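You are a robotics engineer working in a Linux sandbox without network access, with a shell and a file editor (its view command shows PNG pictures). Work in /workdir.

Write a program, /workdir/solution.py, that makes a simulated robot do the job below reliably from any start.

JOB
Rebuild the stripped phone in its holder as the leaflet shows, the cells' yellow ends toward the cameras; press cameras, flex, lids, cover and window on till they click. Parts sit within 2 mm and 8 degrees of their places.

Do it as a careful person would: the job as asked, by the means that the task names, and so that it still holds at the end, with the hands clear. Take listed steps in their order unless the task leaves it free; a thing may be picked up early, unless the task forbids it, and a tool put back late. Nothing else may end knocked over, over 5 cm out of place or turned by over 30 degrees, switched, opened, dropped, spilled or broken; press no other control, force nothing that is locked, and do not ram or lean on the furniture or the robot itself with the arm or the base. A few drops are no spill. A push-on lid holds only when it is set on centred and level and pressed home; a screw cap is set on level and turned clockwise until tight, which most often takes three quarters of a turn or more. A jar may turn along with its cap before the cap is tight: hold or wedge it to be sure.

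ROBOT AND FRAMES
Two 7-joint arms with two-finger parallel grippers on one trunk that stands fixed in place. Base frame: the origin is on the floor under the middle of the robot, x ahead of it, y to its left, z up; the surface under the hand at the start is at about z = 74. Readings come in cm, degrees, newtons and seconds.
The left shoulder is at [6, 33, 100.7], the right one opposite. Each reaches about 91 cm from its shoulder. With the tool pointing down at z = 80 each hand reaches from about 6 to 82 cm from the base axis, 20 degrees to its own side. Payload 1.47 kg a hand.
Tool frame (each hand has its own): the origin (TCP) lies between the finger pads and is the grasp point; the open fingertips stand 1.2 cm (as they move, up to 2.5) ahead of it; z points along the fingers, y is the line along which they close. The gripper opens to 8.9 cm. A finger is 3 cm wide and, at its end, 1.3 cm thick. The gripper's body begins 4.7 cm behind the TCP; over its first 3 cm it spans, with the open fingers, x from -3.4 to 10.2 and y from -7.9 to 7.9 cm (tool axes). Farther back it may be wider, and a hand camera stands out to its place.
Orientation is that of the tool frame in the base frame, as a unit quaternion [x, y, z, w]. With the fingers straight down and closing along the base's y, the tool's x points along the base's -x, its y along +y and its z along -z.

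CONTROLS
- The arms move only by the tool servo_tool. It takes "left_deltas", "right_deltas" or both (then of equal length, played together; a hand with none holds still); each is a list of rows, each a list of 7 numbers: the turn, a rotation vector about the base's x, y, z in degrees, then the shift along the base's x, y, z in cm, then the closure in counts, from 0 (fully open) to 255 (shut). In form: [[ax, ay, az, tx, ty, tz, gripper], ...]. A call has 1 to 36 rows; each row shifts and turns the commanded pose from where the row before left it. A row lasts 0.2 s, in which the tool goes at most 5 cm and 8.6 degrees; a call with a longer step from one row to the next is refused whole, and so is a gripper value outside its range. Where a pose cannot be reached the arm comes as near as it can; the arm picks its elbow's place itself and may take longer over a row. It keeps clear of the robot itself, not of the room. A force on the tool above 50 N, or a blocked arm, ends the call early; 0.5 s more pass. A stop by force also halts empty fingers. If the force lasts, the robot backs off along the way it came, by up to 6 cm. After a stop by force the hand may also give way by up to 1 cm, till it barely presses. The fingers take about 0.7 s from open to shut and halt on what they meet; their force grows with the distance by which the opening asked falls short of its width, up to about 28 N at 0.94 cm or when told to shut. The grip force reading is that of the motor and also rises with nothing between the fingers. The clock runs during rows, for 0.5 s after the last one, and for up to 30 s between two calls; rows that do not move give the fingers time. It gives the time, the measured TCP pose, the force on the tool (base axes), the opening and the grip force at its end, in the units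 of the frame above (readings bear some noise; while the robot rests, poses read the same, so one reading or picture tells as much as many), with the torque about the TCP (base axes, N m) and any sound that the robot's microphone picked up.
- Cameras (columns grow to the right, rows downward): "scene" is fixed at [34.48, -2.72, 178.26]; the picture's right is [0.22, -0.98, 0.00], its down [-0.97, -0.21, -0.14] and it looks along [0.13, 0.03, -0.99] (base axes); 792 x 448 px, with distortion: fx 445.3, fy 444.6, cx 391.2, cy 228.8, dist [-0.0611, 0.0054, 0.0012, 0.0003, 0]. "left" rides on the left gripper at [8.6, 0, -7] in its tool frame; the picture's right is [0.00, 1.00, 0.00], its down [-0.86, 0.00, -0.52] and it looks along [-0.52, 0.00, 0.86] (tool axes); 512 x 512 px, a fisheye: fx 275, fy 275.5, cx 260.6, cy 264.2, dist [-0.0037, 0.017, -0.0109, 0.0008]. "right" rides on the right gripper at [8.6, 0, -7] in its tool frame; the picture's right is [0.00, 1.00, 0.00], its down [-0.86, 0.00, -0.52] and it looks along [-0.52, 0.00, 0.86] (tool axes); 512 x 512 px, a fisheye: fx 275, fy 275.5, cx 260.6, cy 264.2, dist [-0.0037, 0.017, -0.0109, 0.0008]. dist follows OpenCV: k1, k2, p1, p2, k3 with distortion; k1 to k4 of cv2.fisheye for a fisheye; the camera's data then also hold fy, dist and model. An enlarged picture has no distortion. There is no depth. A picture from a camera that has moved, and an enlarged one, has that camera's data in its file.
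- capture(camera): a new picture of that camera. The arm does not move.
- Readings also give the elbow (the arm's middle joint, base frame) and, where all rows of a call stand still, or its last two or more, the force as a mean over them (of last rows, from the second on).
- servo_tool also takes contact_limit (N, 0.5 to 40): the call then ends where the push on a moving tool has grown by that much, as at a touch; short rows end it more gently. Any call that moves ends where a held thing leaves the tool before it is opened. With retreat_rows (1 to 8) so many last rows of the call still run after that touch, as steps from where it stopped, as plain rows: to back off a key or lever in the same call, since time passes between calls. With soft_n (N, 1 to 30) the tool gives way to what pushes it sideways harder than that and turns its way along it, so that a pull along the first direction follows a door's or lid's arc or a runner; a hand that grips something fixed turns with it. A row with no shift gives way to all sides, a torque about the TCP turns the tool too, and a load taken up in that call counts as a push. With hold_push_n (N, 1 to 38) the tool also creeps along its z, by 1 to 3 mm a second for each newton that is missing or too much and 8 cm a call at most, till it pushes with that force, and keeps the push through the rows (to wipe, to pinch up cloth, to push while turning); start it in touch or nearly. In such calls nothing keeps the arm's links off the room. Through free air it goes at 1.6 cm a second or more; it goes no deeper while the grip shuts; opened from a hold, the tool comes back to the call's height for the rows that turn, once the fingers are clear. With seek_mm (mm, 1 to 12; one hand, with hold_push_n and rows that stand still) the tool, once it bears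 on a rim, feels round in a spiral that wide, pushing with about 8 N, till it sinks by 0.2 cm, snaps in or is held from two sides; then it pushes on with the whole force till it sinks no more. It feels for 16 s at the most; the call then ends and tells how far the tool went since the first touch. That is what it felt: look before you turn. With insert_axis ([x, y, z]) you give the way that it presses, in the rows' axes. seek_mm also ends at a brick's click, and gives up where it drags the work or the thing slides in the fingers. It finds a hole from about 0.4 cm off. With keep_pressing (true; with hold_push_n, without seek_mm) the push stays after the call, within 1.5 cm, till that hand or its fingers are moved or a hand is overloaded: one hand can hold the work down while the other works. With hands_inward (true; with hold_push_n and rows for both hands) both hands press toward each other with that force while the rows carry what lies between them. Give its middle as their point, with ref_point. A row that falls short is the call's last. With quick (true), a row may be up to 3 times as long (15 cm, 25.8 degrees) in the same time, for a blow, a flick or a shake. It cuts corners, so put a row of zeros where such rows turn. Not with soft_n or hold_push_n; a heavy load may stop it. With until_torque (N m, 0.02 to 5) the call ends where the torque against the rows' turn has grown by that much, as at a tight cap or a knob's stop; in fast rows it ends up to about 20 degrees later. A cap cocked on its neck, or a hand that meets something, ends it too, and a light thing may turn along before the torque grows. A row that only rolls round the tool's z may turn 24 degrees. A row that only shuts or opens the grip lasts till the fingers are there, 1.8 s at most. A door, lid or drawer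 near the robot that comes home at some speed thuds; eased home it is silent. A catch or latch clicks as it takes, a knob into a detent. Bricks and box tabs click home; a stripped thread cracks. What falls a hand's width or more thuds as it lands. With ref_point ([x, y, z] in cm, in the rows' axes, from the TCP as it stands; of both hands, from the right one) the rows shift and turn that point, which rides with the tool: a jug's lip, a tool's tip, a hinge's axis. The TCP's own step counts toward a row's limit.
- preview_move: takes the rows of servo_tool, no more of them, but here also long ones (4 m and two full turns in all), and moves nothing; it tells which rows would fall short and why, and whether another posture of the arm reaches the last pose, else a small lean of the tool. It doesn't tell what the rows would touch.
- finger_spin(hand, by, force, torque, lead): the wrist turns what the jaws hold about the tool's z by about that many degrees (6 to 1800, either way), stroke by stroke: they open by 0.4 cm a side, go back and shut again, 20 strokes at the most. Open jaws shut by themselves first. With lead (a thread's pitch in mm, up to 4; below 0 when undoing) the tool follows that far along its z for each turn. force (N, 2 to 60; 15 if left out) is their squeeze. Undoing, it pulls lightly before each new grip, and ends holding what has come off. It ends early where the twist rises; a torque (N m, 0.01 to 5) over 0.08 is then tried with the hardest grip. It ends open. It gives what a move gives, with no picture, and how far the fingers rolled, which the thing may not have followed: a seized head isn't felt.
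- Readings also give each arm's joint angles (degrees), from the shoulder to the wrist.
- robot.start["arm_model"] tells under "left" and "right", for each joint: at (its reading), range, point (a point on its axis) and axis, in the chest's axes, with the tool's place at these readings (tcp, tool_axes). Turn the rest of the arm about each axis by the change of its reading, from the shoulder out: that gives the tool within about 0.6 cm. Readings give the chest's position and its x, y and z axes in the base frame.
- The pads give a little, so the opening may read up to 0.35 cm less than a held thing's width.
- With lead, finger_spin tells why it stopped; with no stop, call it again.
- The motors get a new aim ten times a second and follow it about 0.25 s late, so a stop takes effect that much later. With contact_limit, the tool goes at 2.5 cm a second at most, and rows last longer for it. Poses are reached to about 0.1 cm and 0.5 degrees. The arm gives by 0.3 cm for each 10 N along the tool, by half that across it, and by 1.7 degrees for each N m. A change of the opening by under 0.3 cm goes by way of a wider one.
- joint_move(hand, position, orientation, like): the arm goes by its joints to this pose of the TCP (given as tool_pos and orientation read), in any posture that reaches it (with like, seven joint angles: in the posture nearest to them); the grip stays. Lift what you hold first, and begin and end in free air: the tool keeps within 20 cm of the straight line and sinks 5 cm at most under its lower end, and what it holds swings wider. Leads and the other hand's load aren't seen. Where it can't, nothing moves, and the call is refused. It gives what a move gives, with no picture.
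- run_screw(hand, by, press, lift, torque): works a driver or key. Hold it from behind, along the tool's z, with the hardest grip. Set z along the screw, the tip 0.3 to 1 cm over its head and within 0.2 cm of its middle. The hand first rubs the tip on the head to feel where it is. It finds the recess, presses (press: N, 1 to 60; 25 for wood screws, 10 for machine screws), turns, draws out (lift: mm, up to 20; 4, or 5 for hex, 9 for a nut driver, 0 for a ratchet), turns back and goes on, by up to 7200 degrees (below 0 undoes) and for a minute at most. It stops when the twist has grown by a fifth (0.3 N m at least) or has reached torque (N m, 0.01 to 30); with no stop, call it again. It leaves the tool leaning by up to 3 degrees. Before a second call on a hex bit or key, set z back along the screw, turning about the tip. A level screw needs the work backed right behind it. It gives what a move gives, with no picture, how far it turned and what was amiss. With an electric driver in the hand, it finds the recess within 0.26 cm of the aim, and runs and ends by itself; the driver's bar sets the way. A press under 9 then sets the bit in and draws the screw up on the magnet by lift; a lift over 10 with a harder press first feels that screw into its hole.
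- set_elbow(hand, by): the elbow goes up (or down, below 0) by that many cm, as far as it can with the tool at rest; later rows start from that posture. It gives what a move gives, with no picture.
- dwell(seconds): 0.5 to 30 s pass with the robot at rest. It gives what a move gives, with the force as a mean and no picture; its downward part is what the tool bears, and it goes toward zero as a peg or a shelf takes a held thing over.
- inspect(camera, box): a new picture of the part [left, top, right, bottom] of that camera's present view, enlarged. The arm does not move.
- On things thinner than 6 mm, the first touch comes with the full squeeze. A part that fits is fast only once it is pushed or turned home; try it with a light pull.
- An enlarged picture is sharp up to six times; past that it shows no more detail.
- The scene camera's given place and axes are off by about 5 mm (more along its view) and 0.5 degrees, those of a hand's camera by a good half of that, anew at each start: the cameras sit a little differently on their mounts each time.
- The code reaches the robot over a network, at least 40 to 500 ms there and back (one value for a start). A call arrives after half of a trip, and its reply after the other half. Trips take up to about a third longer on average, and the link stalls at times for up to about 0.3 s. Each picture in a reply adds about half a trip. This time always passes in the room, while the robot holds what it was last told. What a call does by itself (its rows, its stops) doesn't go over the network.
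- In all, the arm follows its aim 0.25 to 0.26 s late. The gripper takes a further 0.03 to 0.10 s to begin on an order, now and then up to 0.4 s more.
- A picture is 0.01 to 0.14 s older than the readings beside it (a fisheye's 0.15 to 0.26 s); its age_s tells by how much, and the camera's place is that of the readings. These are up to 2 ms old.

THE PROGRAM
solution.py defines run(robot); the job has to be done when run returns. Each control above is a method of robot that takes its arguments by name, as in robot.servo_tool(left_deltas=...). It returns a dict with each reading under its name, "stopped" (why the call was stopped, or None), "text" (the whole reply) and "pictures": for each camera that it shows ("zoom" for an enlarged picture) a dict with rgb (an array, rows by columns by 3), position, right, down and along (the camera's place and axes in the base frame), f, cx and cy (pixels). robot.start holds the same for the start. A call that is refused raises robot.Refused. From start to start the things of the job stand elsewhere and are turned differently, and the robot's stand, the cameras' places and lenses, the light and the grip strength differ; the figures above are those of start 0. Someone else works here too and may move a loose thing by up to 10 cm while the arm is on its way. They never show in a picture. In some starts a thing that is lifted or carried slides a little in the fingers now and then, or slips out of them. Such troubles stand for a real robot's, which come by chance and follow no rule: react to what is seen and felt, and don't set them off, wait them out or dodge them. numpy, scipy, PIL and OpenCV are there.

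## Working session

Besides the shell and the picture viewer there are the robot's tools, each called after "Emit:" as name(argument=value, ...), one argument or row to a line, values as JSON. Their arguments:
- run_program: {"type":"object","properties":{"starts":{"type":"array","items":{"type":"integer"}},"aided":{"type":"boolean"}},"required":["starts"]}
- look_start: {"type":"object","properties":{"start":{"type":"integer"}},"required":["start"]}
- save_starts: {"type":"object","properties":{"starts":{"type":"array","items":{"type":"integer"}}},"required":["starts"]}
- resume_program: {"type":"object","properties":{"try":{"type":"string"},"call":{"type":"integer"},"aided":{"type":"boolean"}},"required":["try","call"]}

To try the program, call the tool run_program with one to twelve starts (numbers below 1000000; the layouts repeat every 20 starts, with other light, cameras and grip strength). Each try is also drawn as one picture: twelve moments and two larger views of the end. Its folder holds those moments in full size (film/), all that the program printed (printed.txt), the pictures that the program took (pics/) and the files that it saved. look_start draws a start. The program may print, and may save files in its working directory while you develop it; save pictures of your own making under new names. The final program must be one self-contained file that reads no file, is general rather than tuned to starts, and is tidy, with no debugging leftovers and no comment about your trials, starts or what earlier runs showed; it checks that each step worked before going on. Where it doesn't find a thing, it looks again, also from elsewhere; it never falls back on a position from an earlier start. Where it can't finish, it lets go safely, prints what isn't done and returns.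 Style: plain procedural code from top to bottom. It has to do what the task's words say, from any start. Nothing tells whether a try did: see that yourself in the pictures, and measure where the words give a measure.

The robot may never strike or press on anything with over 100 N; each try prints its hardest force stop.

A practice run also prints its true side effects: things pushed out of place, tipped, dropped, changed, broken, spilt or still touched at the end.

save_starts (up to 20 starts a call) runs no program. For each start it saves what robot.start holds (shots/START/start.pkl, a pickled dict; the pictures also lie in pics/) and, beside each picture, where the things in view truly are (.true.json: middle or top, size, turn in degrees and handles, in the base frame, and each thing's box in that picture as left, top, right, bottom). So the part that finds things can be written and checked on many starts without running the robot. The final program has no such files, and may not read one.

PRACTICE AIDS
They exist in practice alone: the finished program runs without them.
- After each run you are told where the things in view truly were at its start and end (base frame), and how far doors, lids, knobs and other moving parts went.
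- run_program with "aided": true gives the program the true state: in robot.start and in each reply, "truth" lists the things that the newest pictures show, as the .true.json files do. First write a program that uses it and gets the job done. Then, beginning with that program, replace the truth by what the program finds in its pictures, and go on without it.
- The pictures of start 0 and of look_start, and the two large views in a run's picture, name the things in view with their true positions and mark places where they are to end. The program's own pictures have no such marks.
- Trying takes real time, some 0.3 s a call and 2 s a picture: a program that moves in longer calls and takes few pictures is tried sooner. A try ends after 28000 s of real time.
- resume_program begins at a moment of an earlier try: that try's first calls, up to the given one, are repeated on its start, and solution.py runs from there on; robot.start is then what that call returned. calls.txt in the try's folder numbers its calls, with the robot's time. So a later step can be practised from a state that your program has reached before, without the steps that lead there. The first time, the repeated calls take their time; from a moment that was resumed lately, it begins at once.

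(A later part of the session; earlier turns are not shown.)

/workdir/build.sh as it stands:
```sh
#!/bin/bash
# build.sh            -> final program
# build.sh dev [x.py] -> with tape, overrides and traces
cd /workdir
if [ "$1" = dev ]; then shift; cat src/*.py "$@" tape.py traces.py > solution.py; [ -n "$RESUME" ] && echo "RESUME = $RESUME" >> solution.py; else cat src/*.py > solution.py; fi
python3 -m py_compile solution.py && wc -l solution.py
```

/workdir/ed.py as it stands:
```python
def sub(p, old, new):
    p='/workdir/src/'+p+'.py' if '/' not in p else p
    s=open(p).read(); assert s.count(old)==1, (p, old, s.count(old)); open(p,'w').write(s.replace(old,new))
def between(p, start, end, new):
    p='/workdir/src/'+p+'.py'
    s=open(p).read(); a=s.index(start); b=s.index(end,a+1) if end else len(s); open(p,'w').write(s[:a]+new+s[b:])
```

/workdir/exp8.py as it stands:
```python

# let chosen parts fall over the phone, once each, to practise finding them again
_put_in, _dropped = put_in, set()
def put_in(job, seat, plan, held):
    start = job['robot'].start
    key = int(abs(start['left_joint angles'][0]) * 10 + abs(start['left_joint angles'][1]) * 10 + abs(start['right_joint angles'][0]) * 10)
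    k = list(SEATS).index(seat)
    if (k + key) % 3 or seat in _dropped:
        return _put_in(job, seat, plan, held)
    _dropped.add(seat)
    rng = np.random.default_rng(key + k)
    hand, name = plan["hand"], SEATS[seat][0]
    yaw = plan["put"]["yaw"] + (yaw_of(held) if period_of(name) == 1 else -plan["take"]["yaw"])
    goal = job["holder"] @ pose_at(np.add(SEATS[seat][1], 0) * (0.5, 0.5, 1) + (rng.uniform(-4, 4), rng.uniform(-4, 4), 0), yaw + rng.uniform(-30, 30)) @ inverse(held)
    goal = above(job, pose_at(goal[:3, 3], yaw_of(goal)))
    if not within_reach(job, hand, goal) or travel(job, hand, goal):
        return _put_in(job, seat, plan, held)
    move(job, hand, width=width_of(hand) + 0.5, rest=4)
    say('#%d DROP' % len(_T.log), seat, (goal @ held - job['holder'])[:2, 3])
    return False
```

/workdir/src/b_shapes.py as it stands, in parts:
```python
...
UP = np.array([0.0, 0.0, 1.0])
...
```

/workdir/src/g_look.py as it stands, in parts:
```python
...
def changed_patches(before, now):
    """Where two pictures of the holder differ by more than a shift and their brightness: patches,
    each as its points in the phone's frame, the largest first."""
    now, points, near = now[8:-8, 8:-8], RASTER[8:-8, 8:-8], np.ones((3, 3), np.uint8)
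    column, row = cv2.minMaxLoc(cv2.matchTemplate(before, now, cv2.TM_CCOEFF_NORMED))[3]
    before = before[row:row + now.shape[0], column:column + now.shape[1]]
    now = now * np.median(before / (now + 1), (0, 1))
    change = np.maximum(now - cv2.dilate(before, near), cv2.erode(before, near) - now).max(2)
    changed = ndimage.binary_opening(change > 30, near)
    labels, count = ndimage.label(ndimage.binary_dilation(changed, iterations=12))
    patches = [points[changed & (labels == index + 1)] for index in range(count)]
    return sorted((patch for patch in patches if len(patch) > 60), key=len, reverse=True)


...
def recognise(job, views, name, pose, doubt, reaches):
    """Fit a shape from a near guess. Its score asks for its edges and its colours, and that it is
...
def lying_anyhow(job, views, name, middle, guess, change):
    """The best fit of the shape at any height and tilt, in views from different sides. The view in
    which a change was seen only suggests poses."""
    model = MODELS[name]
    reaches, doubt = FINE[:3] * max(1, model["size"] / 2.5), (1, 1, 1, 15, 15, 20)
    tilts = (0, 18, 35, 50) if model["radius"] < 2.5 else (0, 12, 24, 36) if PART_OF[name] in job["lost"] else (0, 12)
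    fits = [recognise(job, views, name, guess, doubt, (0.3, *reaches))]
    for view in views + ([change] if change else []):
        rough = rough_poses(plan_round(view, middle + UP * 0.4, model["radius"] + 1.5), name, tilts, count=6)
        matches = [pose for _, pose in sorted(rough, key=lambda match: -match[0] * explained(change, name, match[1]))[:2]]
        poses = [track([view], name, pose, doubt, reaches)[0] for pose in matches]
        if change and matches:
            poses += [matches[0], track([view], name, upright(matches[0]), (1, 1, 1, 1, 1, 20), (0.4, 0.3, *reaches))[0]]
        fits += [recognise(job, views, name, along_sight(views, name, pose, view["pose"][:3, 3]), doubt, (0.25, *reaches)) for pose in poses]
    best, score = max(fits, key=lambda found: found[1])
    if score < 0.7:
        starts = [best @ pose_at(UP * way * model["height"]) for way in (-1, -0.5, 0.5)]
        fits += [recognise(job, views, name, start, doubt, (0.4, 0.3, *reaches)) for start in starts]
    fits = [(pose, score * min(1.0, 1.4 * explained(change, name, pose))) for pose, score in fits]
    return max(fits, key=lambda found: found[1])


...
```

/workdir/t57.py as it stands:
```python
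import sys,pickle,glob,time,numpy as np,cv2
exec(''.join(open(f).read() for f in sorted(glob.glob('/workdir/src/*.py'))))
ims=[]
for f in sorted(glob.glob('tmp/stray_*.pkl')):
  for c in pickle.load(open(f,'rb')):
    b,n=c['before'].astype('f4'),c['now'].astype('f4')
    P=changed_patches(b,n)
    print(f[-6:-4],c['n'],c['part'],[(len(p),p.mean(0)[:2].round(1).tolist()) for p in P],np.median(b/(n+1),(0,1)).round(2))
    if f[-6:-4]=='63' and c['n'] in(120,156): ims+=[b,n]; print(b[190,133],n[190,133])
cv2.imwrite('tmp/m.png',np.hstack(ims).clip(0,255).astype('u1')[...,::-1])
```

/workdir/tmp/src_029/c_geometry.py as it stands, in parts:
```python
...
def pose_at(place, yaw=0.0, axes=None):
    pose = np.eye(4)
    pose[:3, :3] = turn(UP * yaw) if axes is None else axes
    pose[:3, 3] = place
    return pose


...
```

View /workdir/tmp/m.png

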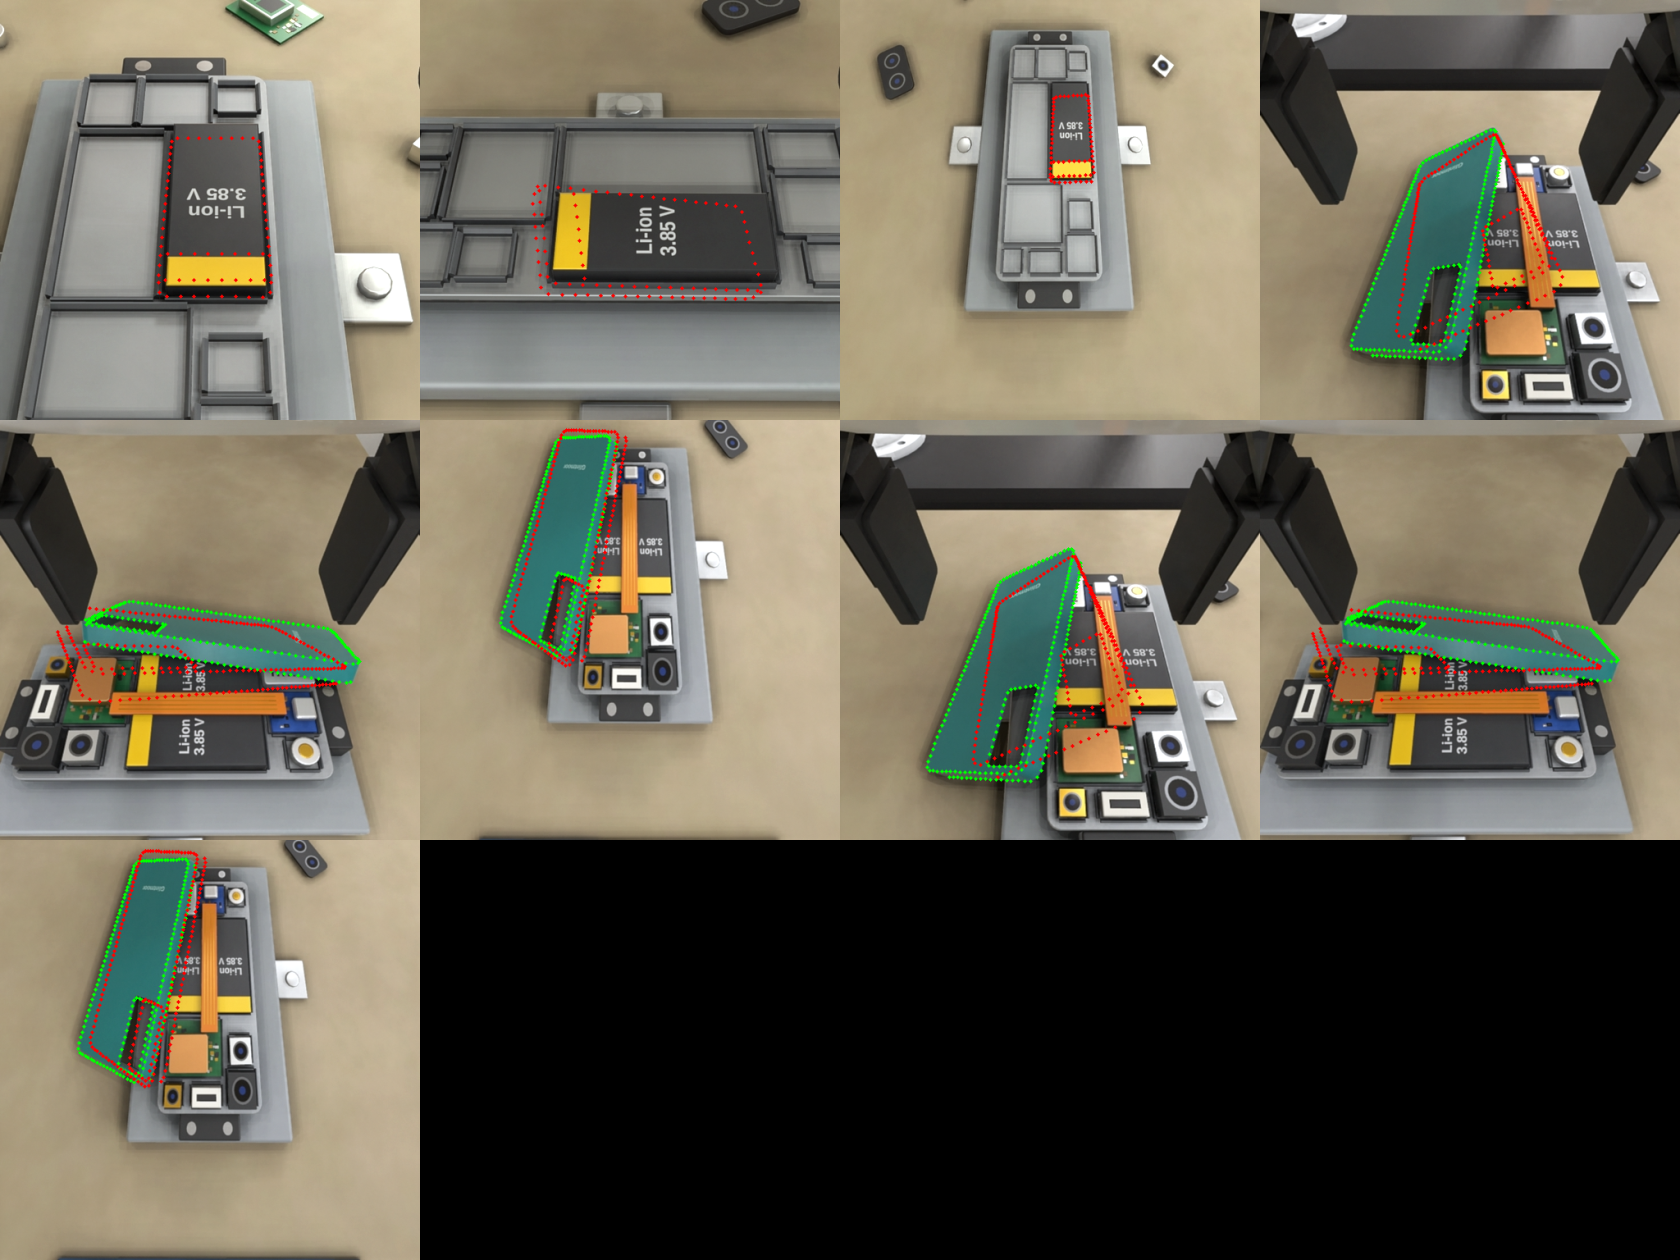

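```bash
cd /workdir && sed -i "s/c\['part'\]/c.get('part')/" t57.py && python3 t57.py | cut -c1-140
```

```text
61 101 cell [(1578, [0.4, 4.4])] [0.96 0.96 0.96]
61 125 None [] [0.93 0.93 0.93]
61 167 None [] [0.91 0.91 0.91]
61 192 cell [] [0.84 0.84 0.84]
61 293 None [] [1.06 1.06 1.06]
61 314 None [] [1.06 1.06 1.06]
61 331 None [] [1.03 1.03 1.02]
61 348 None [] [0.99 0.99 0.99]
61 363 None [] [0.99 0.99 0.99]
61 380 None [] [1.04 1.04 1.04]
61 397 None [] [1.07 1.07 1.07]
61 413 earpiece [] [1.13 1.13 1.13]
61 440 None [] [1.02 1.02 1.02]
61 466 None [] [0.98 0.98 0.98]
61 580 zoom camera [(529, [6.0, -1.0])] [1.04 1.04 1.04]
61 601 None [] [0.99 0.99 0.98]
61 715 loudspeaker [(1165, [0.8, -1.4])] [1.06 1.06 1.06]
61 737 loudspeaker [] [1.13 1.13 1.13]
61 900 copper lid [(1386, [2.9, -4.0])] [0.99 0.99 0.99]
61 923 None [] [0.93 0.93 0.93]
61 1032 None [] [0.99 0.99 0.99]
61 1052 None [] [0.97 0.98 0.98]
63 83 None [] [1.05 1.05 1.05]
63 120 cell [(513, [1.3, 1.3]), (77, [-0.7, 4.7])] [1.16 1.16 1.16]
[266.    260.75   85.375] [264.5   225.125  71.875]
63 156 cell [(3867, [1.4, 1.2])] [1.09 1.09 1.09]
[266.    260.75   85.375] [97.1875 97.125  96.9375]
63 316 cell [(3842, [1.4, 1.2]), (93, [-0.8, 4.7])] [1.25 1.25 1.25]
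67 150 cell [(4233, [-3.8, -1.6])] [0.95 0.94 0.95]
67 174 None [] [0.92 0.92 0.92]
67 190 None [] [0.95 0.95 0.94]
67 328 usb board [(1490, [-2.9, -1.7])] [1.01 1.01 1.01]
67 350 usb board [(1490, [-2.9, -1.7])] [1.09 1.09 1.09]
67 378 None [] [0.99 0.99 0.99]
67 407 usb board [(1621, [-5.6, 0.5])] [0.98 0.98 0.98]
67 430 None [] [1.06 1.06 1.06]
67 666 None [] [0.98 0.98 0.98]
67 696 None [] [0.99 0.99 0.99]
67 735 None [] [0.99 0.99 0.99]
67 762 None [] [1.03 1.03 1.03]
67 801 None [] [1.01 1.01 1.01]
67 958 cover [(13067, [-2.4, -3.4])] [0.99 0.97 0.97]
67 997 cover [(12990, [-2.4, -3.4])] [1.   0.99 0.99]
67 1037 cover [(13090, [-2.3, -3.4])] [0.97 0.96 0.96]
67 1057 cover [(13097, [-2.4, -3.4])] [0.97 0.95 0.95]
67 1078 cover [(12954, [-2.4, -3.4])] [0.97 0.96 0.96]
67 1118 cover [(13500, [-2.3, -3.4])] [1.02 1.01 1.01]
67 1138 cover [(13338, [-2.3, -3.4])] [0.93 0.91 0.91]
67 1180 cover [(13677, [-2.2, -3.4])] [0.94 0.92 0.92]
67 1200 cover [(12597, [-2.3, -3.5])] [0.92 0.91 0.9 ]
67 1254 cover [(13261, [-2.2, -3.4])] [1.01 1.   1.  ]
68 156 front camera [(478, [0.9, -0.4])] [1.1 1.1 1.1]
68 177 None [] [1.05 1.06 1.05]
68 296 None [] [1. 1. 1.]
68 321 None [] [0.94 0.94 0.93]
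68 363 None [] [0.96 0.96 0.96]
68 443 None [] [0.95 0.95 0.95]
68 505 motor [(428, [-5.1, 1.9])] [1.01 1.01 1.01]
68 615 None [] [1. 1. 1.]
68 645 None [] [1.01 1.01 1.01]
68 675 None [] [0.94 0.94 0.94]
68 699 None [] [1.08 1.08 1.08]
68 738 None [] [1.07 1.07 1.08]
68 776 None [] [1.05 1.05 1.05]
68 916 window [(4917, [0.2, -0.8])] [1.11 1.1  1.1 ]
68 940 None [] [1.02 1.01 1.01]
70 183 front camera [(595, [2.7, -0.1])] [1. 1. 1.]
70 206 None [] [0.93 0.93 0.92]
70 332 main board [(100, [7.6, 1.6])] [0.95 0.95 0.95]
70 353 main board [(129, [7.6, 1.6])] [1.01 1.01 1.01]
70 377 main board [(160, [7.6, 1.4])] [1.01 1.01 1.01]
70 393 None [] [1.04 1.04 1.04]
70 411 None [] [0.95 0.95 0.94]
70 544 motor [(440, [-3.6, -2.2])] [0.92 0.92 0.92]
70 565 None [] [0.96 0.96 0.96]
70 691 speaker lid [(156, [-7.6, -1.6])] [1. 1. 1.]
70 717 speaker lid [(222, [-7.5, -1.4])] [0.9  0.9  0.89]
70 755 speaker lid [(193, [-7.5, -1.3])] [1.03 1.03 1.03]
70 779 speaker lid [] [0.89 0.89 0.88]
70 817 None [] [1. 1. 1.]
70 855 speaker lid [] [0.89 0.88 0.88]
70 901 None [] [0.91 0.91 0.91]
70 1040 window [(3068, [-1.3, -2.4])] [0.86 0.87 0.87]
70 1064 None [] [0.91 0.92 0.92]
74 96 cell [(5445, [3.4, -0.9])] [0.98 0.98 0.98]
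74 118 None [] [0.96 0.95 0.95]
74 153 None [] [1.06 1.06 1.06]
74 239 earpiece [(548, [3.0, 1.5])] [1.12 1.12 1.12]
74 261 None [] [1.11 1.11 1.11]
74 456 zoom camera [(778, [3.3, 0.6])] [1.04 1.04 1.04]
74 476 None [] [1.06 1.06 1.06]
74 512 None [] [1.06 1.06 1.06]
74 534 None [] [1.03 1.03 1.03]
74 572 None [] [1.04 1.04 1.04]
74 594 None [] [1. 1. 1.]
74 630 zoom camera [] [1.12 1.12 1.12]
74 767 loudspeaker [(1219, [-5.8, -3.9])] [1.02 1.02 1.02]
74 790 None [] [0.91 0.91 0.91]
74 1015 None [] [0.99 0.99 0.99]
74 1106 None [] [0.98 0.98 0.98]
74 1127 None [] [0.95 0.95 0.95]
74 1148 None [] [1.05 1.05 1.05]
74 1180 None [] [1.04 1.04 1.04]
74 1212 None [] [0.95 0.95 0.95]
74 1259 None [] [0.93 0.93 0.93]
74 1295 None [] [0.92 0.92 0.92]
74 1316 None [] [0.99 0.99 0.99]
74 1337 None [] [0.94 0.94 0.94]
74 1360 None [] [0.93 0.93 0.93]
74 1382 None [] [1.02 1.02 1.02]
74 1402 None [] [0.99 0.99 0.99]
74 1424 speaker lid [] [0.89 0.89 0.89]
74 1460 None [] [1. 1. 1.]
```

```bash
cd /workdir && cat > tmp/e1.py <<'EOF'
from ed import *
sub('g_look','''    best, score = max(fits, key=lambda found: found[1])
    if score < 0.7:
        starts = [best @ pose_at(UP * way * model["height"]) for way in (-1, -0.5, 0.5)]
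        fits += [recognise(job, views, name, start, doubt, (0.4, 0.3, *reaches)) for start in starts]
''','')
sub('g_look','''    now = now * np.median(before / (now + 1), (0, 1))
''','''    before, now = np.minimum((before, now * np.median(before / (now + 1), (0, 1))), 215)
''')
sub('g_look','''by more than a shift and their brightness: patches,
    each as''','''by more than a shift, brightness and glare: patches,
    each as''')
EOF
PYTHONPATH=. python3 tmp/e1.py && python3 t57.py | grep -v "\[\] \[" | cut -c1-140
```

```text
61 101 cell [(1578, [0.4, 4.4])] [0.96 0.96 0.96]
61 580 zoom camera [(528, [6.0, -1.0])] [1.04 1.04 1.04]
61 715 loudspeaker [(1083, [0.8, -1.5])] [1.06 1.06 1.06]
61 900 copper lid [(1386, [2.9, -4.0])] [0.99 0.99 0.99]
[266.    260.75   85.375] [264.5   225.125  71.875]
63 156 cell [(3848, [1.4, 1.2])] [1.09 1.09 1.09]
[266.    260.75   85.375] [97.1875 97.125  96.9375]
63 316 cell [(3829, [1.3, 1.2])] [1.25 1.25 1.25]
67 150 cell [(4233, [-3.8, -1.6])] [0.95 0.94 0.95]
67 328 usb board [(1490, [-2.9, -1.7])] [1.01 1.01 1.01]
67 350 usb board [(1490, [-2.9, -1.7])] [1.09 1.09 1.09]
67 407 usb board [(1621, [-5.6, 0.5])] [0.98 0.98 0.98]
67 958 cover [(13067, [-2.4, -3.4])] [0.99 0.97 0.97]
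67 997 cover [(12990, [-2.4, -3.4])] [1.   0.99 0.99]
67 1037 cover [(13084, [-2.3, -3.4])] [0.97 0.96 0.96]
67 1057 cover [(13097, [-2.4, -3.4])] [0.97 0.95 0.95]
67 1078 cover [(12954, [-2.4, -3.4])] [0.97 0.96 0.96]
67 1118 cover [(13500, [-2.3, -3.4])] [1.02 1.01 1.01]
67 1138 cover [(13334, [-2.3, -3.4])] [0.93 0.91 0.91]
67 1180 cover [(13674, [-2.3, -3.4])] [0.94 0.92 0.92]
67 1200 cover [(12597, [-2.3, -3.5])] [0.92 0.91 0.9 ]
67 1254 cover [(13261, [-2.2, -3.4])] [1.01 1.   1.  ]
68 156 front camera [(455, [0.9, -0.4])] [1.1 1.1 1.1]
68 505 motor [(428, [-5.1, 1.9])] [1.01 1.01 1.01]
68 916 window [(4917, [0.2, -0.8])] [1.11 1.1  1.1 ]
70 183 front camera [(595, [2.7, -0.1])] [1. 1. 1.]
70 332 main board [(100, [7.6, 1.6])] [0.95 0.95 0.95]
70 353 main board [(129, [7.6, 1.6])] [1.01 1.01 1.01]
70 377 main board [(160, [7.6, 1.4])] [1.01 1.01 1.01]
70 544 motor [(440, [-3.6, -2.2])] [0.92 0.92 0.92]
70 691 speaker lid [(156, [-7.6, -1.6])] [1. 1. 1.]
70 717 speaker lid [(222, [-7.5, -1.4])] [0.9  0.9  0.89]
70 755 speaker lid [(193, [-7.5, -1.3])] [1.03 1.03 1.03]
70 1040 window [(3068, [-1.3, -2.4])] [0.86 0.87 0.87]
74 96 cell [(5445, [3.4, -0.9])] [0.98 0.98 0.98]
74 239 earpiece [(548, [3.0, 1.5])] [1.12 1.12 1.12]
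74 456 zoom camera [(685, [3.3, 0.5])] [1.04 1.04 1.04]
74 767 loudspeaker [(1219, [-5.8, -3.9])] [1.02 1.02 1.02]
```

```bash
cd /workdir && rm -rf tmp/src_032 && cp -r src tmp/src_032 && ./build.sh dev exp8.py
```

```text
2152 solution.py
```

Emit:
run_program(
  starts=[63,74,67,70,65,72],
  aided=true,
)

```text
start 63: the program ran to its end; ended at 2417 s after 1214 calls; force stops 0; side effects: none; picture: runs/032_start63/film.png
truly, at the start (base frame, cm): battery cell middle [39.6, 10.3, 74.3], turned -26.0 degrees; battery cell middle [70.2, 19.6, 74.3], turned 175.0 degrees; earpiece middle [58.0, 9.8, 74.3], turned 116.0 degrees; main board middle [35.1, -1.2, 74.3], turned -137.0 degrees; usb board middle [33.9, -29.3, 74.3], turned 150.0 degrees; loudspeaker middle [54.6, 11.6, 74.3], turned 162.0 degrees; vibration motor middle [37.0, -12.5, 74.3], turned 6.0 degrees; front camera middle [69.4, 2.2, 74.3], turned -97.0 degrees; wide camera middle [69.4, 8.7, 74.4], turned 9.0 degrees; zoom camera middle [43.2, 3.8, 74.4], turned 137.0 degrees; flex bridge middle [69.7, -14.8, 74.3], turned 21.0 degrees; copper shield lid middle [61.8, 11.9, 74.2], turned 13.0 degrees; speaker lid middle [73.8, 9.1, 74.2], turned 91.0 degrees; teal back cover middle [55.0, -27.9, 74.5], turned -107.0 degrees; camera window middle [43.6, -17.1, 74.2], turned 117.0 degrees; end guide middle [43.0, 37.6, 75.1], turned -94.0 degrees
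truly, at the end (base frame, cm): battery cell middle [47.6, -3.6, 76.9], turned -90.0 degrees; battery cell middle [47.6, -6.3, 76.9], turned -90.0 degrees; earpiece middle [54.1, -5.1, 76.9], turned 90.0 degrees; main board middle [51.9, -5.9, 76.9], turned -90.0 degrees; usb board middle [43.4, -4.8, 76.9], turned -90.0 degrees; loudspeaker middle [43.4, -6.8, 76.9], turned -89.0 degrees; vibration motor middle [43.3, -3.0, 76.9], turned 37.0 degrees; front camera middle [54.1, -7.0, 76.9], turned 179.0 degrees; wide camera middle [53.8, -3.2, 77.0], turned 1.0 degrees; zoom camera middle [52.1, -3.2, 77.0], turned 179.0 degrees; flex bridge middle [47.5, -5.0, 77.1], turned -90.0 degrees; copper shield lid middle [52.1, -6.2, 77.1], turned 89.0 degrees; speaker lid middle [43.4, -6.8, 77.1], turned -89.0 degrees; teal back cover middle [50.5, 1.8, 75.2], turned -92.0 degrees; camera window middle [43.6, -17.1, 74.2], turned 117.0 degrees; laminating mould middle [43.0, 57.5, 76.6], turned -90.0 degrees
Stopped: the cover could not be fitted. Not done: cover, window
cpu 654 calls 1214 t 2417

start 74: the program ran to its end; ended at 1978 s after 1123 calls; force stops 0; side effects: none; picture: runs/032_start74/film.png
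truly, at the start (base frame, cm): battery cell middle [43.8, 17.9, 74.3], turned 40.0 degrees; battery cell middle [33.2, 29.0, 74.3], turned 145.0 degrees; earpiece middle [59.0, -7.9, 74.3], turned -142.0 degrees; main board middle [27.2, 11.3, 74.3], turned 70.0 degrees; usb board middle [55.7, -18.2, 74.3], turned 171.0 degrees; loudspeaker middle [25.5, -10.8, 74.3], turned -149.0 degrees; vibration motor middle [53.3, 11.8, 74.3], turned 2.0 degrees; front camera middle [50.6, 18.7, 74.3], turned 17.0 degrees; wide camera middle [41.6, -15.5, 74.4], turned -69.0 degrees; zoom camera middle [43.1, 31.2, 74.4], turned 7.0 degrees; flex bridge middle [25.7, -3.6, 74.3], turned 160.0 degrees; copper shield lid middle [49.8, -14.3, 74.2], turned 94.0 degrees; speaker lid middle [34.7, 12.8, 74.2], turned -115.0 degrees; teal back cover middle [32.8, -23.1, 74.5], turned 108.0 degrees; camera window middle [44.6, -28.0, 74.2], turned -26.0 degrees; end guide middle [45.4, 42.5, 75.1], turned -92.0 degrees
truly, at the end (base frame, cm): battery cell middle [37.5, -1.4, 76.9], turned -90.0 degrees; battery cell middle [37.5, 1.4, 76.9], turned -90.0 degrees; earpiece middle [44.1, -0.2, 76.9], turned -90.0 degrees; main board middle [42.0, -0.9, 76.9], turned -90.0 degrees; usb board middle [33.5, 0.2, 76.9], turned -90.0 degrees; loudspeaker middle [33.5, -1.8, 76.9], turned 90.0 degrees; vibration motor middle [33.3, 2.0, 76.9], turned -35.0 degrees; front camera middle [44.0, -2.0, 76.9], turned -179.0 degrees; wide camera middle [43.7, 1.8, 77.0], turned 90.0 degrees; zoom camera middle [42.1, 1.8, 77.0], turned 1.0 degrees; flex bridge middle [37.5, 0.0, 77.1], turned 90.0 degrees; copper shield lid middle [42.2, -1.2, 77.1], turned 90.0 degrees; speaker lid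 middle [33.5, -1.8, 77.1], turned -90.0 degrees; teal back cover middle [38.5, 0.0, 77.1], turned -90.0 degrees; camera window middle [43.0, 1.8, 77.6], turned 90.0 degrees; laminating mould middle [33.0, 62.5, 76.6], turned -90.0 degrees
cpu 394 calls 1123 t 1978

start 67: the program ran to its end; ended at 1609 s after 784 calls; force stops 0; side effects: none; picture: runs/032_start67/film.png
truly, at the start (base frame, cm): battery cell middle [31.5, -31.3, 74.3], turned -97.0 degrees; battery cell middle [47.8, 10.5, 74.3], turned 113.0 degrees; earpiece middle [28.3, 6.6, 74.3], turned 168.0 degrees; main board middle [32.0, 20.9, 74.3], turned 14.0 degrees; usb board middle [46.1, -20.1, 74.3], turned -136.0 degrees; loudspeaker middle [37.2, -25.2, 74.3], turned -57.0 degrees; vibration motor middle [27.5, -38.7, 74.3], turned 33.0 degrees; front camera middle [31.5, 13.5, 74.3], turned 98.0 degrees; wide camera middle [59.1, 3.0, 74.4], turned 103.0 degrees; zoom camera middle [51.7, 4.4, 74.4], turned -133.0 degrees; flex bridge middle [58.5, -23.4, 74.3], turned -155.0 degrees; copper shield lid middle [51.0, -21.3, 74.2], turned 18.0 degrees; speaker lid middle [59.5, 14.7, 74.2], turned 139.0 degrees; teal back cover middle [44.8, -37.4, 74.5], turned -134.0 degrees; camera window middle [31.7, -6.2, 75.4], turned 134.0 degrees; thumb nut middle [53.0, 27.7, 74.8], turned 90.0 degrees
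truly, at the end (base frame, cm): battery cell middle [37.5, -8.6, 76.9], turned -90.0 degrees; battery cell middle [37.6, -11.4, 76.9], turned -90.0 degrees; earpiece middle [44.1, -10.2, 76.9], turned -90.0 degrees; main board middle [42.0, -10.9, 76.9], turned -90.0 degrees; usb board middle [33.5, -9.8, 76.9], turned -90.0 degrees; loudspeaker middle [33.5, -11.8, 76.9], turned -91.0 degrees; vibration motor middle [33.3, -8.0, 76.9], turned 56.0 degrees; front camera middle [44.1, -12.0, 76.9], turned 90.0 degrees; wide camera middle [43.8, -8.2, 77.0], turned -180.0 degrees; zoom camera middle [42.1, -8.2, 77.0], turned -179.0 degrees; flex bridge middle [41.9, -16.9, 74.7], turned -29.0 degrees; copper shield lid middle [51.0, -21.3, 74.2], turned 18.0 degrees; speaker lid middle [59.5, 14.7, 74.2], turned 139.0 degrees; teal back cover middle [33.6, -40.0, 74.5], turned -130.0 degrees; camera window middle [32.5, -3.8, 74.2], turned 89.0 degrees; laminating mould middle [33.0, 52.5, 76.6], turned -90.0 degrees
Stopped: the flex could not be fitted. Not done: flex, speaker lid, copper lid, cover, window
cpu 373 calls 784 t 1609

start 70: the program ran to its end; ended at 1529 s after 916 calls; force stops 0; side effects: none; picture: runs/032_start70/film.png
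truly, at the start (base frame, cm): battery cell middle [35.1, -21.8, 74.3], turned -180.0 degrees; battery cell middle [37.7, 11.1, 74.3], turned 112.0 degrees; earpiece middle [37.4, 20.8, 74.3], turned 18.0 degrees; main board middle [55.4, 19.5, 74.3], turned -39.0 degrees; usb board middle [32.4, -15.3, 74.3], turned 135.0 degrees; loudspeaker middle [31.4, 3.7, 74.3], turned -88.0 degrees; vibration motor middle [46.5, 17.4, 74.3], turned -50.0 degrees; front camera middle [32.5, -5.1, 74.3], turned 46.0 degrees; wide camera middle [42.0, 1.6, 74.4], turned -99.0 degrees; zoom camera middle [43.1, 7.3, 74.4], turned -9.0 degrees; flex bridge middle [49.9, -17.0, 74.9], turned -174.0 degrees; copper shield lid middle [29.8, -20.3, 74.2], turned -106.0 degrees; speaker lid middle [50.1, -18.6, 74.2], turned -12.0 degrees; teal back cover middle [47.8, -30.0, 74.5], turned -132.0 degrees; camera window middle [57.9, -37.4, 74.2], turned 164.0 degrees; parts rest middle [58.5, -10.0, 74.5], turned -90.0 degrees
truly, at the end (base frame, cm): battery cell middle [42.6, -11.3, 76.9], turned -90.0 degrees; battery cell middle [42.5, -8.6, 76.9], turned -90.0 degrees; earpiece middle [49.1, -10.2, 76.9], turned 90.0 degrees; main board middle [47.0, -10.9, 76.9], turned -90.0 degrees; usb board middle [38.4, -9.8, 76.9], turned -90.0 degrees; loudspeaker middle [38.5, -11.8, 76.9], turned -90.0 degrees; vibration motor middle [38.3, -8.0, 76.9], turned -82.0 degrees; front camera middle [49.1, -12.0, 76.9], turned -1.0 degrees; wide camera middle [48.8, -8.2, 77.0], turned 0.0 degrees; zoom camera middle [47.1, -8.2, 77.0], turned -90.0 degrees; flex bridge middle [42.5, -10.0, 77.1], turned 90.0 degrees; copper shield lid middle [47.2, -11.2, 77.1], turned -90.0 degrees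; speaker lid middle [38.5, -11.8, 77.1], turned -90.0 degrees; teal back cover middle [43.5, -10.0, 77.1], turned -90.0 degrees; camera window middle [48.0, -8.2, 77.6], turned 90.0 degrees; laminating mould middle [38.0, 52.5, 76.6], turned -90.0 degrees
cpu 287 calls 916 t 1529

start 65: the program ran to its end; ended at 2004 s after 1162 calls; force stops 0; side effects: none; picture: runs/032_start65/film.png
truly, at the start (base frame, cm): battery cell middle [32.1, 29.3, 74.3], turned 58.0 degrees; battery cell middle [55.6, 12.2, 74.3], turned -67.0 degrees; earpiece middle [25.8, -10.9, 74.3], turned 9.0 degrees; main board middle [42.0, 20.2, 74.3], turned -164.0 degrees; usb board middle [30.7, 8.9, 74.3], turned -53.0 degrees; loudspeaker middle [44.0, 9.8, 74.3], turned -143.0 degrees; vibration motor middle [28.1, 21.2, 74.3], turned -93.0 degrees; wide camera middle [60.5, -5.9, 74.4], turned -7.0 degrees; zoom camera middle [32.0, 16.7, 74.4], turned -144.0 degrees; flex bridge middle [45.3, -15.8, 74.3], turned -114.0 degrees; copper shield lid middle [55.4, -11.2, 74.2], turned -16.0 degrees; speaker lid middle [42.3, 26.5, 74.2], turned 9.0 degrees; teal back cover middle [33.6, -18.9, 74.5], turned 5.0 degrees; camera window middle [62.9, 0.2, 74.2], turned 63.0 degrees; end guide middle [26.8, 42.5, 75.1], turned -87.0 degrees; end guide middle [33.0, 42.6, 75.1], turned -94.0 degrees
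truly, at the end (base frame, cm): battery cell middle [37.6, -1.4, 76.9], turned -90.0 degrees; battery cell middle [37.6, 1.4, 76.9], turned -90.0 degrees; earpiece middle [44.1, -0.2, 76.9], turned 91.0 degrees; main board middle [42.0, -0.9, 76.9], turned -90.0 degrees; usb board middle [33.5, 0.2, 76.9], turned -90.0 degrees; loudspeaker middle [33.5, -1.9, 76.9], turned 90.0 degrees; vibration motor middle [33.3, 2.0, 76.9], turned 116.0 degrees; wide camera middle [43.7, 1.8, 77.0], turned 90.0 degrees; zoom camera middle [42.0, 1.8, 77.0], turned 1.0 degrees; flex bridge middle [37.5, 0.0, 77.1], turned -90.0 degrees; copper shield lid middle [42.2, -1.2, 77.1], turned -90.0 degrees; speaker lid middle [33.5, -1.9, 77.1], turned 90.0 degrees; teal back cover middle [38.5, 0.0, 77.1], turned -90.0 degrees; camera window middle [43.0, 1.8, 77.6], turned -90.0 degrees; laminating mould middle [33.0, 62.5, 76.6], turned -90.0 degrees; end guide middle [33.0, 42.6, 75.1], turned -94.0 degrees
cpu 367 calls 1162 t 2004

start 72: the program ran to its end; ended at 2128 s after 1142 calls; force stops 0; side effects: none; picture: runs/032_start72/film.png
truly, at the start (base frame, cm): battery cell middle [36.0, 26.7, 74.3], turned -107.0 degrees; battery cell middle [34.4, 6.3, 74.3], turned -145.0 degrees; earpiece middle [40.4, 18.1, 74.3], turned -77.0 degrees; main board middle [35.4, -13.9, 74.3], turned 116.0 degrees; usb board middle [51.7, -18.5, 74.3], turned 32.0 degrees; loudspeaker middle [58.4, -16.1, 74.3], turned -101.0 degrees; vibration motor middle [43.6, -16.4, 74.3], turned -95.0 degrees; front camera middle [51.1, 21.4, 74.3], turned 35.0 degrees; wide camera middle [49.5, 7.6, 74.4], turned -27.0 degrees; zoom camera middle [50.2, 12.5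, 74.4], turned 103.0 degrees; flex bridge middle [50.0, -24.9, 74.3], turned -135.0 degrees; copper shield lid middle [36.8, 24.4, 74.6], turned 90.0 degrees; speaker lid middle [44.4, -17.8, 74.5], turned 8.0 degrees; teal back cover middle [51.4, -35.0, 74.5], turned 73.0 degrees; camera window middle [35.9, -27.7, 74.2], turned 82.0 degrees; end guide middle [44.2, 37.5, 75.1], turned -88.0 degrees
truly, at the end (base frame, cm): battery cell middle [42.6, -6.4, 76.9], turned -90.0 degrees; battery cell middle [42.5, -3.6, 76.9], turned -90.0 degrees; earpiece middle [49.1, -5.2, 76.9], turned 90.0 degrees; main board middle [47.0, -5.9, 76.9], turned -90.0 degrees; usb board middle [38.4, -4.9, 76.9], turned -90.0 degrees; loudspeaker middle [38.4, -6.9, 76.9], turned -90.0 degrees; vibration motor middle [38.3, -3.0, 76.9], turned -123.0 degrees; wide camera middle [48.8, -3.2, 77.0], turned 90.0 degrees; zoom camera middle [47.1, -3.2, 77.0], turned 1.0 degrees; flex bridge middle [42.5, -5.0, 77.1], turned -90.0 degrees; copper shield lid middle [47.2, -6.2, 77.1], turned 90.0 degrees; speaker lid middle [38.4, -6.9, 77.1], turned -90.0 degrees; teal back cover middle [43.5, -5.0, 77.1], turned -90.0 degrees; camera window middle [48.0, -3.2, 77.6], turned -90.0 degrees; laminating mould middle [38.0, 57.5, 76.6], turned -90.0 degrees; end guide middle [31.8, 37.5, 75.1], turned -87.0 degrees
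cpu 469 calls 1142 t 2128
```

```bash
cd /workdir && cat ex10.py | head -20; grep -n "DROP" runs/032_start63/printed.txt runs/032_start67/printed.txt; ls runs/032_start63 | head -30
```

```text
import sys,re
d,a,b=sys.argv[1],int(sys.argv[2]),int(sys.argv[3])
for l in open('runs/'+d+'/trace.txt'):
    l=l.strip(); m=re.match(r'#(\d+)',l)
    if not m or not a<=int(m[1])<=b: continue
    if ' glance ' in l or 'calibrate' in l or ' survey ' in l or 'sight_held' in l or ' roll_over ' in l: continue
    l=re.sub(r'\s+',' ',l).replace('[ ','[').replace(' ]',']').replace('measure True ','M ').replace('measure False','M NO')
    if ' take ' in l: l=re.sub(r' put \S+','',l); l=re.sub(r'=> \[.*?\] y\S+ t\S+','=> ok',l)
    if 'TRUE' in l:
        head,*T=l.split(' TRUE '); m=re.search(r'\[(\S+) (\S+)',head); x,y=float(m[1]),float(m[2].rstrip(']'))
        T.sort(key=lambda t:(float(t[1:].split(',')[0])-x)**2+(float(t.split(',')[1])-y)**2); l=head+' T'+T[0].replace(',','').replace('top ','')
    if ', 2up' in l: l=l[:l.index('|')+1]+l[l.index(', 2up')+1:]
    print(l[:int(sys.argv[4]) if len(sys.argv)>4 else 200])
calls.txt
film
film.png
pics
printed.txt
solution.py
tape00.bin
tape01.bin
tape02.bin
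tape03.bin
trace.txt
```

```bash
cd /workdir && grep -n "DROP" runs/032_start63/trace.txt runs/032_start67/trace.txt; python3 ex10.py 032_start67 690 790 190; echo; python3 ex10.py 032_start63 1030 1214 190
```

```text
runs/032_start63/trace.txt:37:#179 DROP right cell [0.26 1.84]
runs/032_start63/trace.txt:90:#399 DROP usb board [-4.64 -2.3 ]
runs/032_start63/trace.txt:134:#581 DROP wide camera [1.89 3.33]
runs/032_start63/trace.txt:186:#818 DROP flex [-3.94  0.18]
runs/032_start63/trace.txt:232:#990 DROP cover [1.75 1.46]
runs/032_start67/trace.txt:69:#339 DROP usb board [-2.76 -1.55]
runs/032_start67/trace.txt:138:#626 DROP flex [ 2.62 -3.44]
#699 M NO flex [43.4 -18.43 74.03] y0.0 t0.0 raised | 2up 0.33 z0.3 t34, 2down 0.25 z0.8 t31, 2side 0.21 z-0.3 t7 T[41.9 -16.9 74.7] 75.40 y61 t90
#757 M NO flex on its side [42.27 -17.24 73.92] y59.2 t2.6 raised | 2up 0.04 z0.3 t7, 2down 0.06 z-0.2 t15, 2side 0.23 z0.1 t4 T[41.9 -16.9 74.7] 75.40 y61 t90
#762 M cover [45. -37.41 74.03] y-44.1 t0.0 flat | up 0.95 z0.1 t0 T[44.8 -37.4 74.5] 75.00 y-44 t0
#771 take cover right take 180 off 0.00 w 5.9 room 0.95/0.00 depth 0.60 gap 0.00 lean 0 slant 0 => ok w 5.93 depth 0.74
#778 lay_down cover [33.49 -40.04 81.63] y140.0 t0.0

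#1031 changed_patches [(10761, [1.4, 3.8], [12.5, 2.5])]
#1036 M cover [50.59 0.88 75.62] y11.0 t32.7 raised | 2up 0.75 z1.6 t33, 2down 0.56 z1.8 t32 T[50.5 1.1 76.0] 78.00 y11 t33
#1043 press [2.04 6.37] 3 drag [0.79 2.37 0.] clicks 0
#1043 slide_clear cover 0.49 [50.9 2.3]
#1045 changed_patches [(10205, [1.4, 3.8], [12.5, 2.3])]
#1050 M cover [50.59 0.96 75.56] y10.6 t32.2 raised | 2up 0.78 z1.6 t32, 2down 0.52 z1.6 t32 T[50.6 1.2 76.0] 78.00 y10 t33
#1057 take cover left take 180 off -7.30 w 5.9 room 2.36/0.00 depth 2.17 gap 0.00 lean 0 slant 32 => None w 4.55
#1062 changed_patches [(9217, [1.6, 3.9], [12.8, 2.6])]
#1067 M cover [50.52 0.95 75.33] y-0.2 t3.8 raised | 2up 0.49 z1.3 t4, 2down 0.38 z0.2 t1 T[50.2 1.4 75.3] 76.60 y-2 t15
#1074 take cover left take 180 off -7.29 w 5.9 room 1.23/0.00 depth 1.01 gap 0.00 lean 0 slant 3 => None w 5.49
#1079 changed_patches [(9337, [1.6, 3.8], [12.9, 2.6])]
#1084 M cover [50.63 1.13 75.3] y-1.1 t16.1 raised | 2up 0.45 z1.3 t16, 2down 0.47 z1.2 t15 T[50.2 1.4 75.3] 76.60 y-2 t15
#1090 push cover 1.45 [50.6 1.3] [0.22 0.97 0.] [45.04, -34.06, 103.9]
#1090 slide_clear cover 0.49 [50.9 2.4]
#1092 changed_patches [(8813, [1.6, 3.9], [12.8, 2.5])]
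#1097 M cover [50.21 1.3 74.92] y-1.9 t15.0 raised | 2up 0.69 z0.9 t15, 2down 0.39 z0.2 t1 T[50.2 1.4 75.3] 76.60 y-2 t15
#1104 press [1.75 6.53] 3 drag [0.53 2.44 0.] clicks 0
#1104 slide_clear cover 0.49 [50.5 2.6]
#1106 changed_patches [(9528, [1.6, 3.8], [12.8, 2.4])]
#1111 M cover [50.26 1.45 74.71] y-1.0 t14.5 raised | 2up 0.84 z0.7 t15, 2down 0.53 z0.8 t14 T[50.3 1.5 75.2] 76.40 y-1 t15
#1118 press [1.82 6.67] 3 drag [0.57 2.43 0.] clicks 0
#1118 slide_clear cover 0.49 [50.5 2.7]
#1120 changed_patches [(9725, [1.6, 3.9], [12.6, 2.3])]
#1125 M cover [50.34 1.48 74.68] y-1.3 t12.1 raised | 2up 0.68 z0.7 t12, 2down 0.42 z0.8 t9 T[50.4 1.6 75.2] 76.40 y-1 t12
#1131 push cover 1.68 [50.4 1.6] [0.22 0.97 0.] [45.04, -34.06, 103.9]
#1131 slide_clear cover 0.49 [50.6 2.7]
#1133 changed_patches [(9613, [1.6, 3.9], [12.7, 2.3])]
#1138 M cover [50.41 1.52 74.69] y-1.4 t11.9 raised | 2up 0.59 z0.7 t12, 2down 0.41 z0.7 t10 T[50.4 1.6 75.2] 76.40 y-1 t12
#1145 press [1.98 6.7] 3 drag [0.55 2.44 0.] clicks 0
#1145 slide_clear cover 0.49 [50.7 2.8]
#1147 changed_patches [(9600, [1.6, 3.9], [12.8, 2.3])]
#1152 M cover [50.43 1.62 74.65] y-1.8 t12.0 raised | 2up 0.77 z0.7 t12, 2down 0.47 z0.7 t12 T[50.4 1.6 75.2] 76.40 y-2 t12
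#1159 press [1.99 6.81] 3 drag [0.54 2.44 0.] clicks 0
#1159 slide_clear cover 0.49 [50.7 2.9]
#1161 changed_patches [(9850, [1.6, 3.8], [12.7, 2.3])]
#1166 M cover [50.44 1.76 74.64] y-2.1 t11.9 raised | 2up 0.70 z0.6 t12, 2down 0.49 z1.0 t11 T[50.4 1.7 75.2] 76.30 y-2 t12
#1172 push cover 1.70 [50.4 1.9] [0.14 0.99 0.] [45.04, -34.06, 103.9]
#1172 slide_clear cover 0.49 [50.6 3.]
#1174 changed_patches [(9165, [1.6, 3.9], [12.6, 2.2])]
#1179 M cover [50.54 1.62 74.73] y-2.1 t11.4 raised | 2up 0.67 z0.7 t11, 2down 0.45 z0.8 t12 T[50.4 1.7 75.2] 76.30 y-2 t12
#1185 push cover 1.67 [50.5 1.7] [0.23 0.97 0.] [45.04, -34.06, 103.9]
#1185 slide_clear cover 0.49 [50.8 2.9]
#1187 changed_patches [(9075, [1.7, 3.9], [12.5, 2.2])]
#1192 M cover [50.49 1.77 74.64] y-2.0 t11.9 raised | 2up 0.59 z0.6 t12, 2down 0.43 z0.9 t12 T[50.4 1.7 75.2] 76.30 y-2 t12
#1198 push cover 1.59 [50.5 1.9] [0.15 0.99 0.] [45.04, -34.06, 103.9]
#1198 slide_clear cover 0.49 [50.7 3.1]
#1200 changed_patches [(9294, [1.7, 3.9], [12.6, 2.2])]
#1205 M cover [50.38 1.67 74.61] y-1.9 t11.5 raised | 2up 0.81 z0.6 t12, 2down 0.50 z0.6 t11 T[50.4 1.7 75.2] 76.30 y-2 t12
#1212 press [1.95 6.85] 3 drag [0.47 2.46 0.] clicks 0
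#1212 slide_clear cover 0.49 [50.6 2.9]
```

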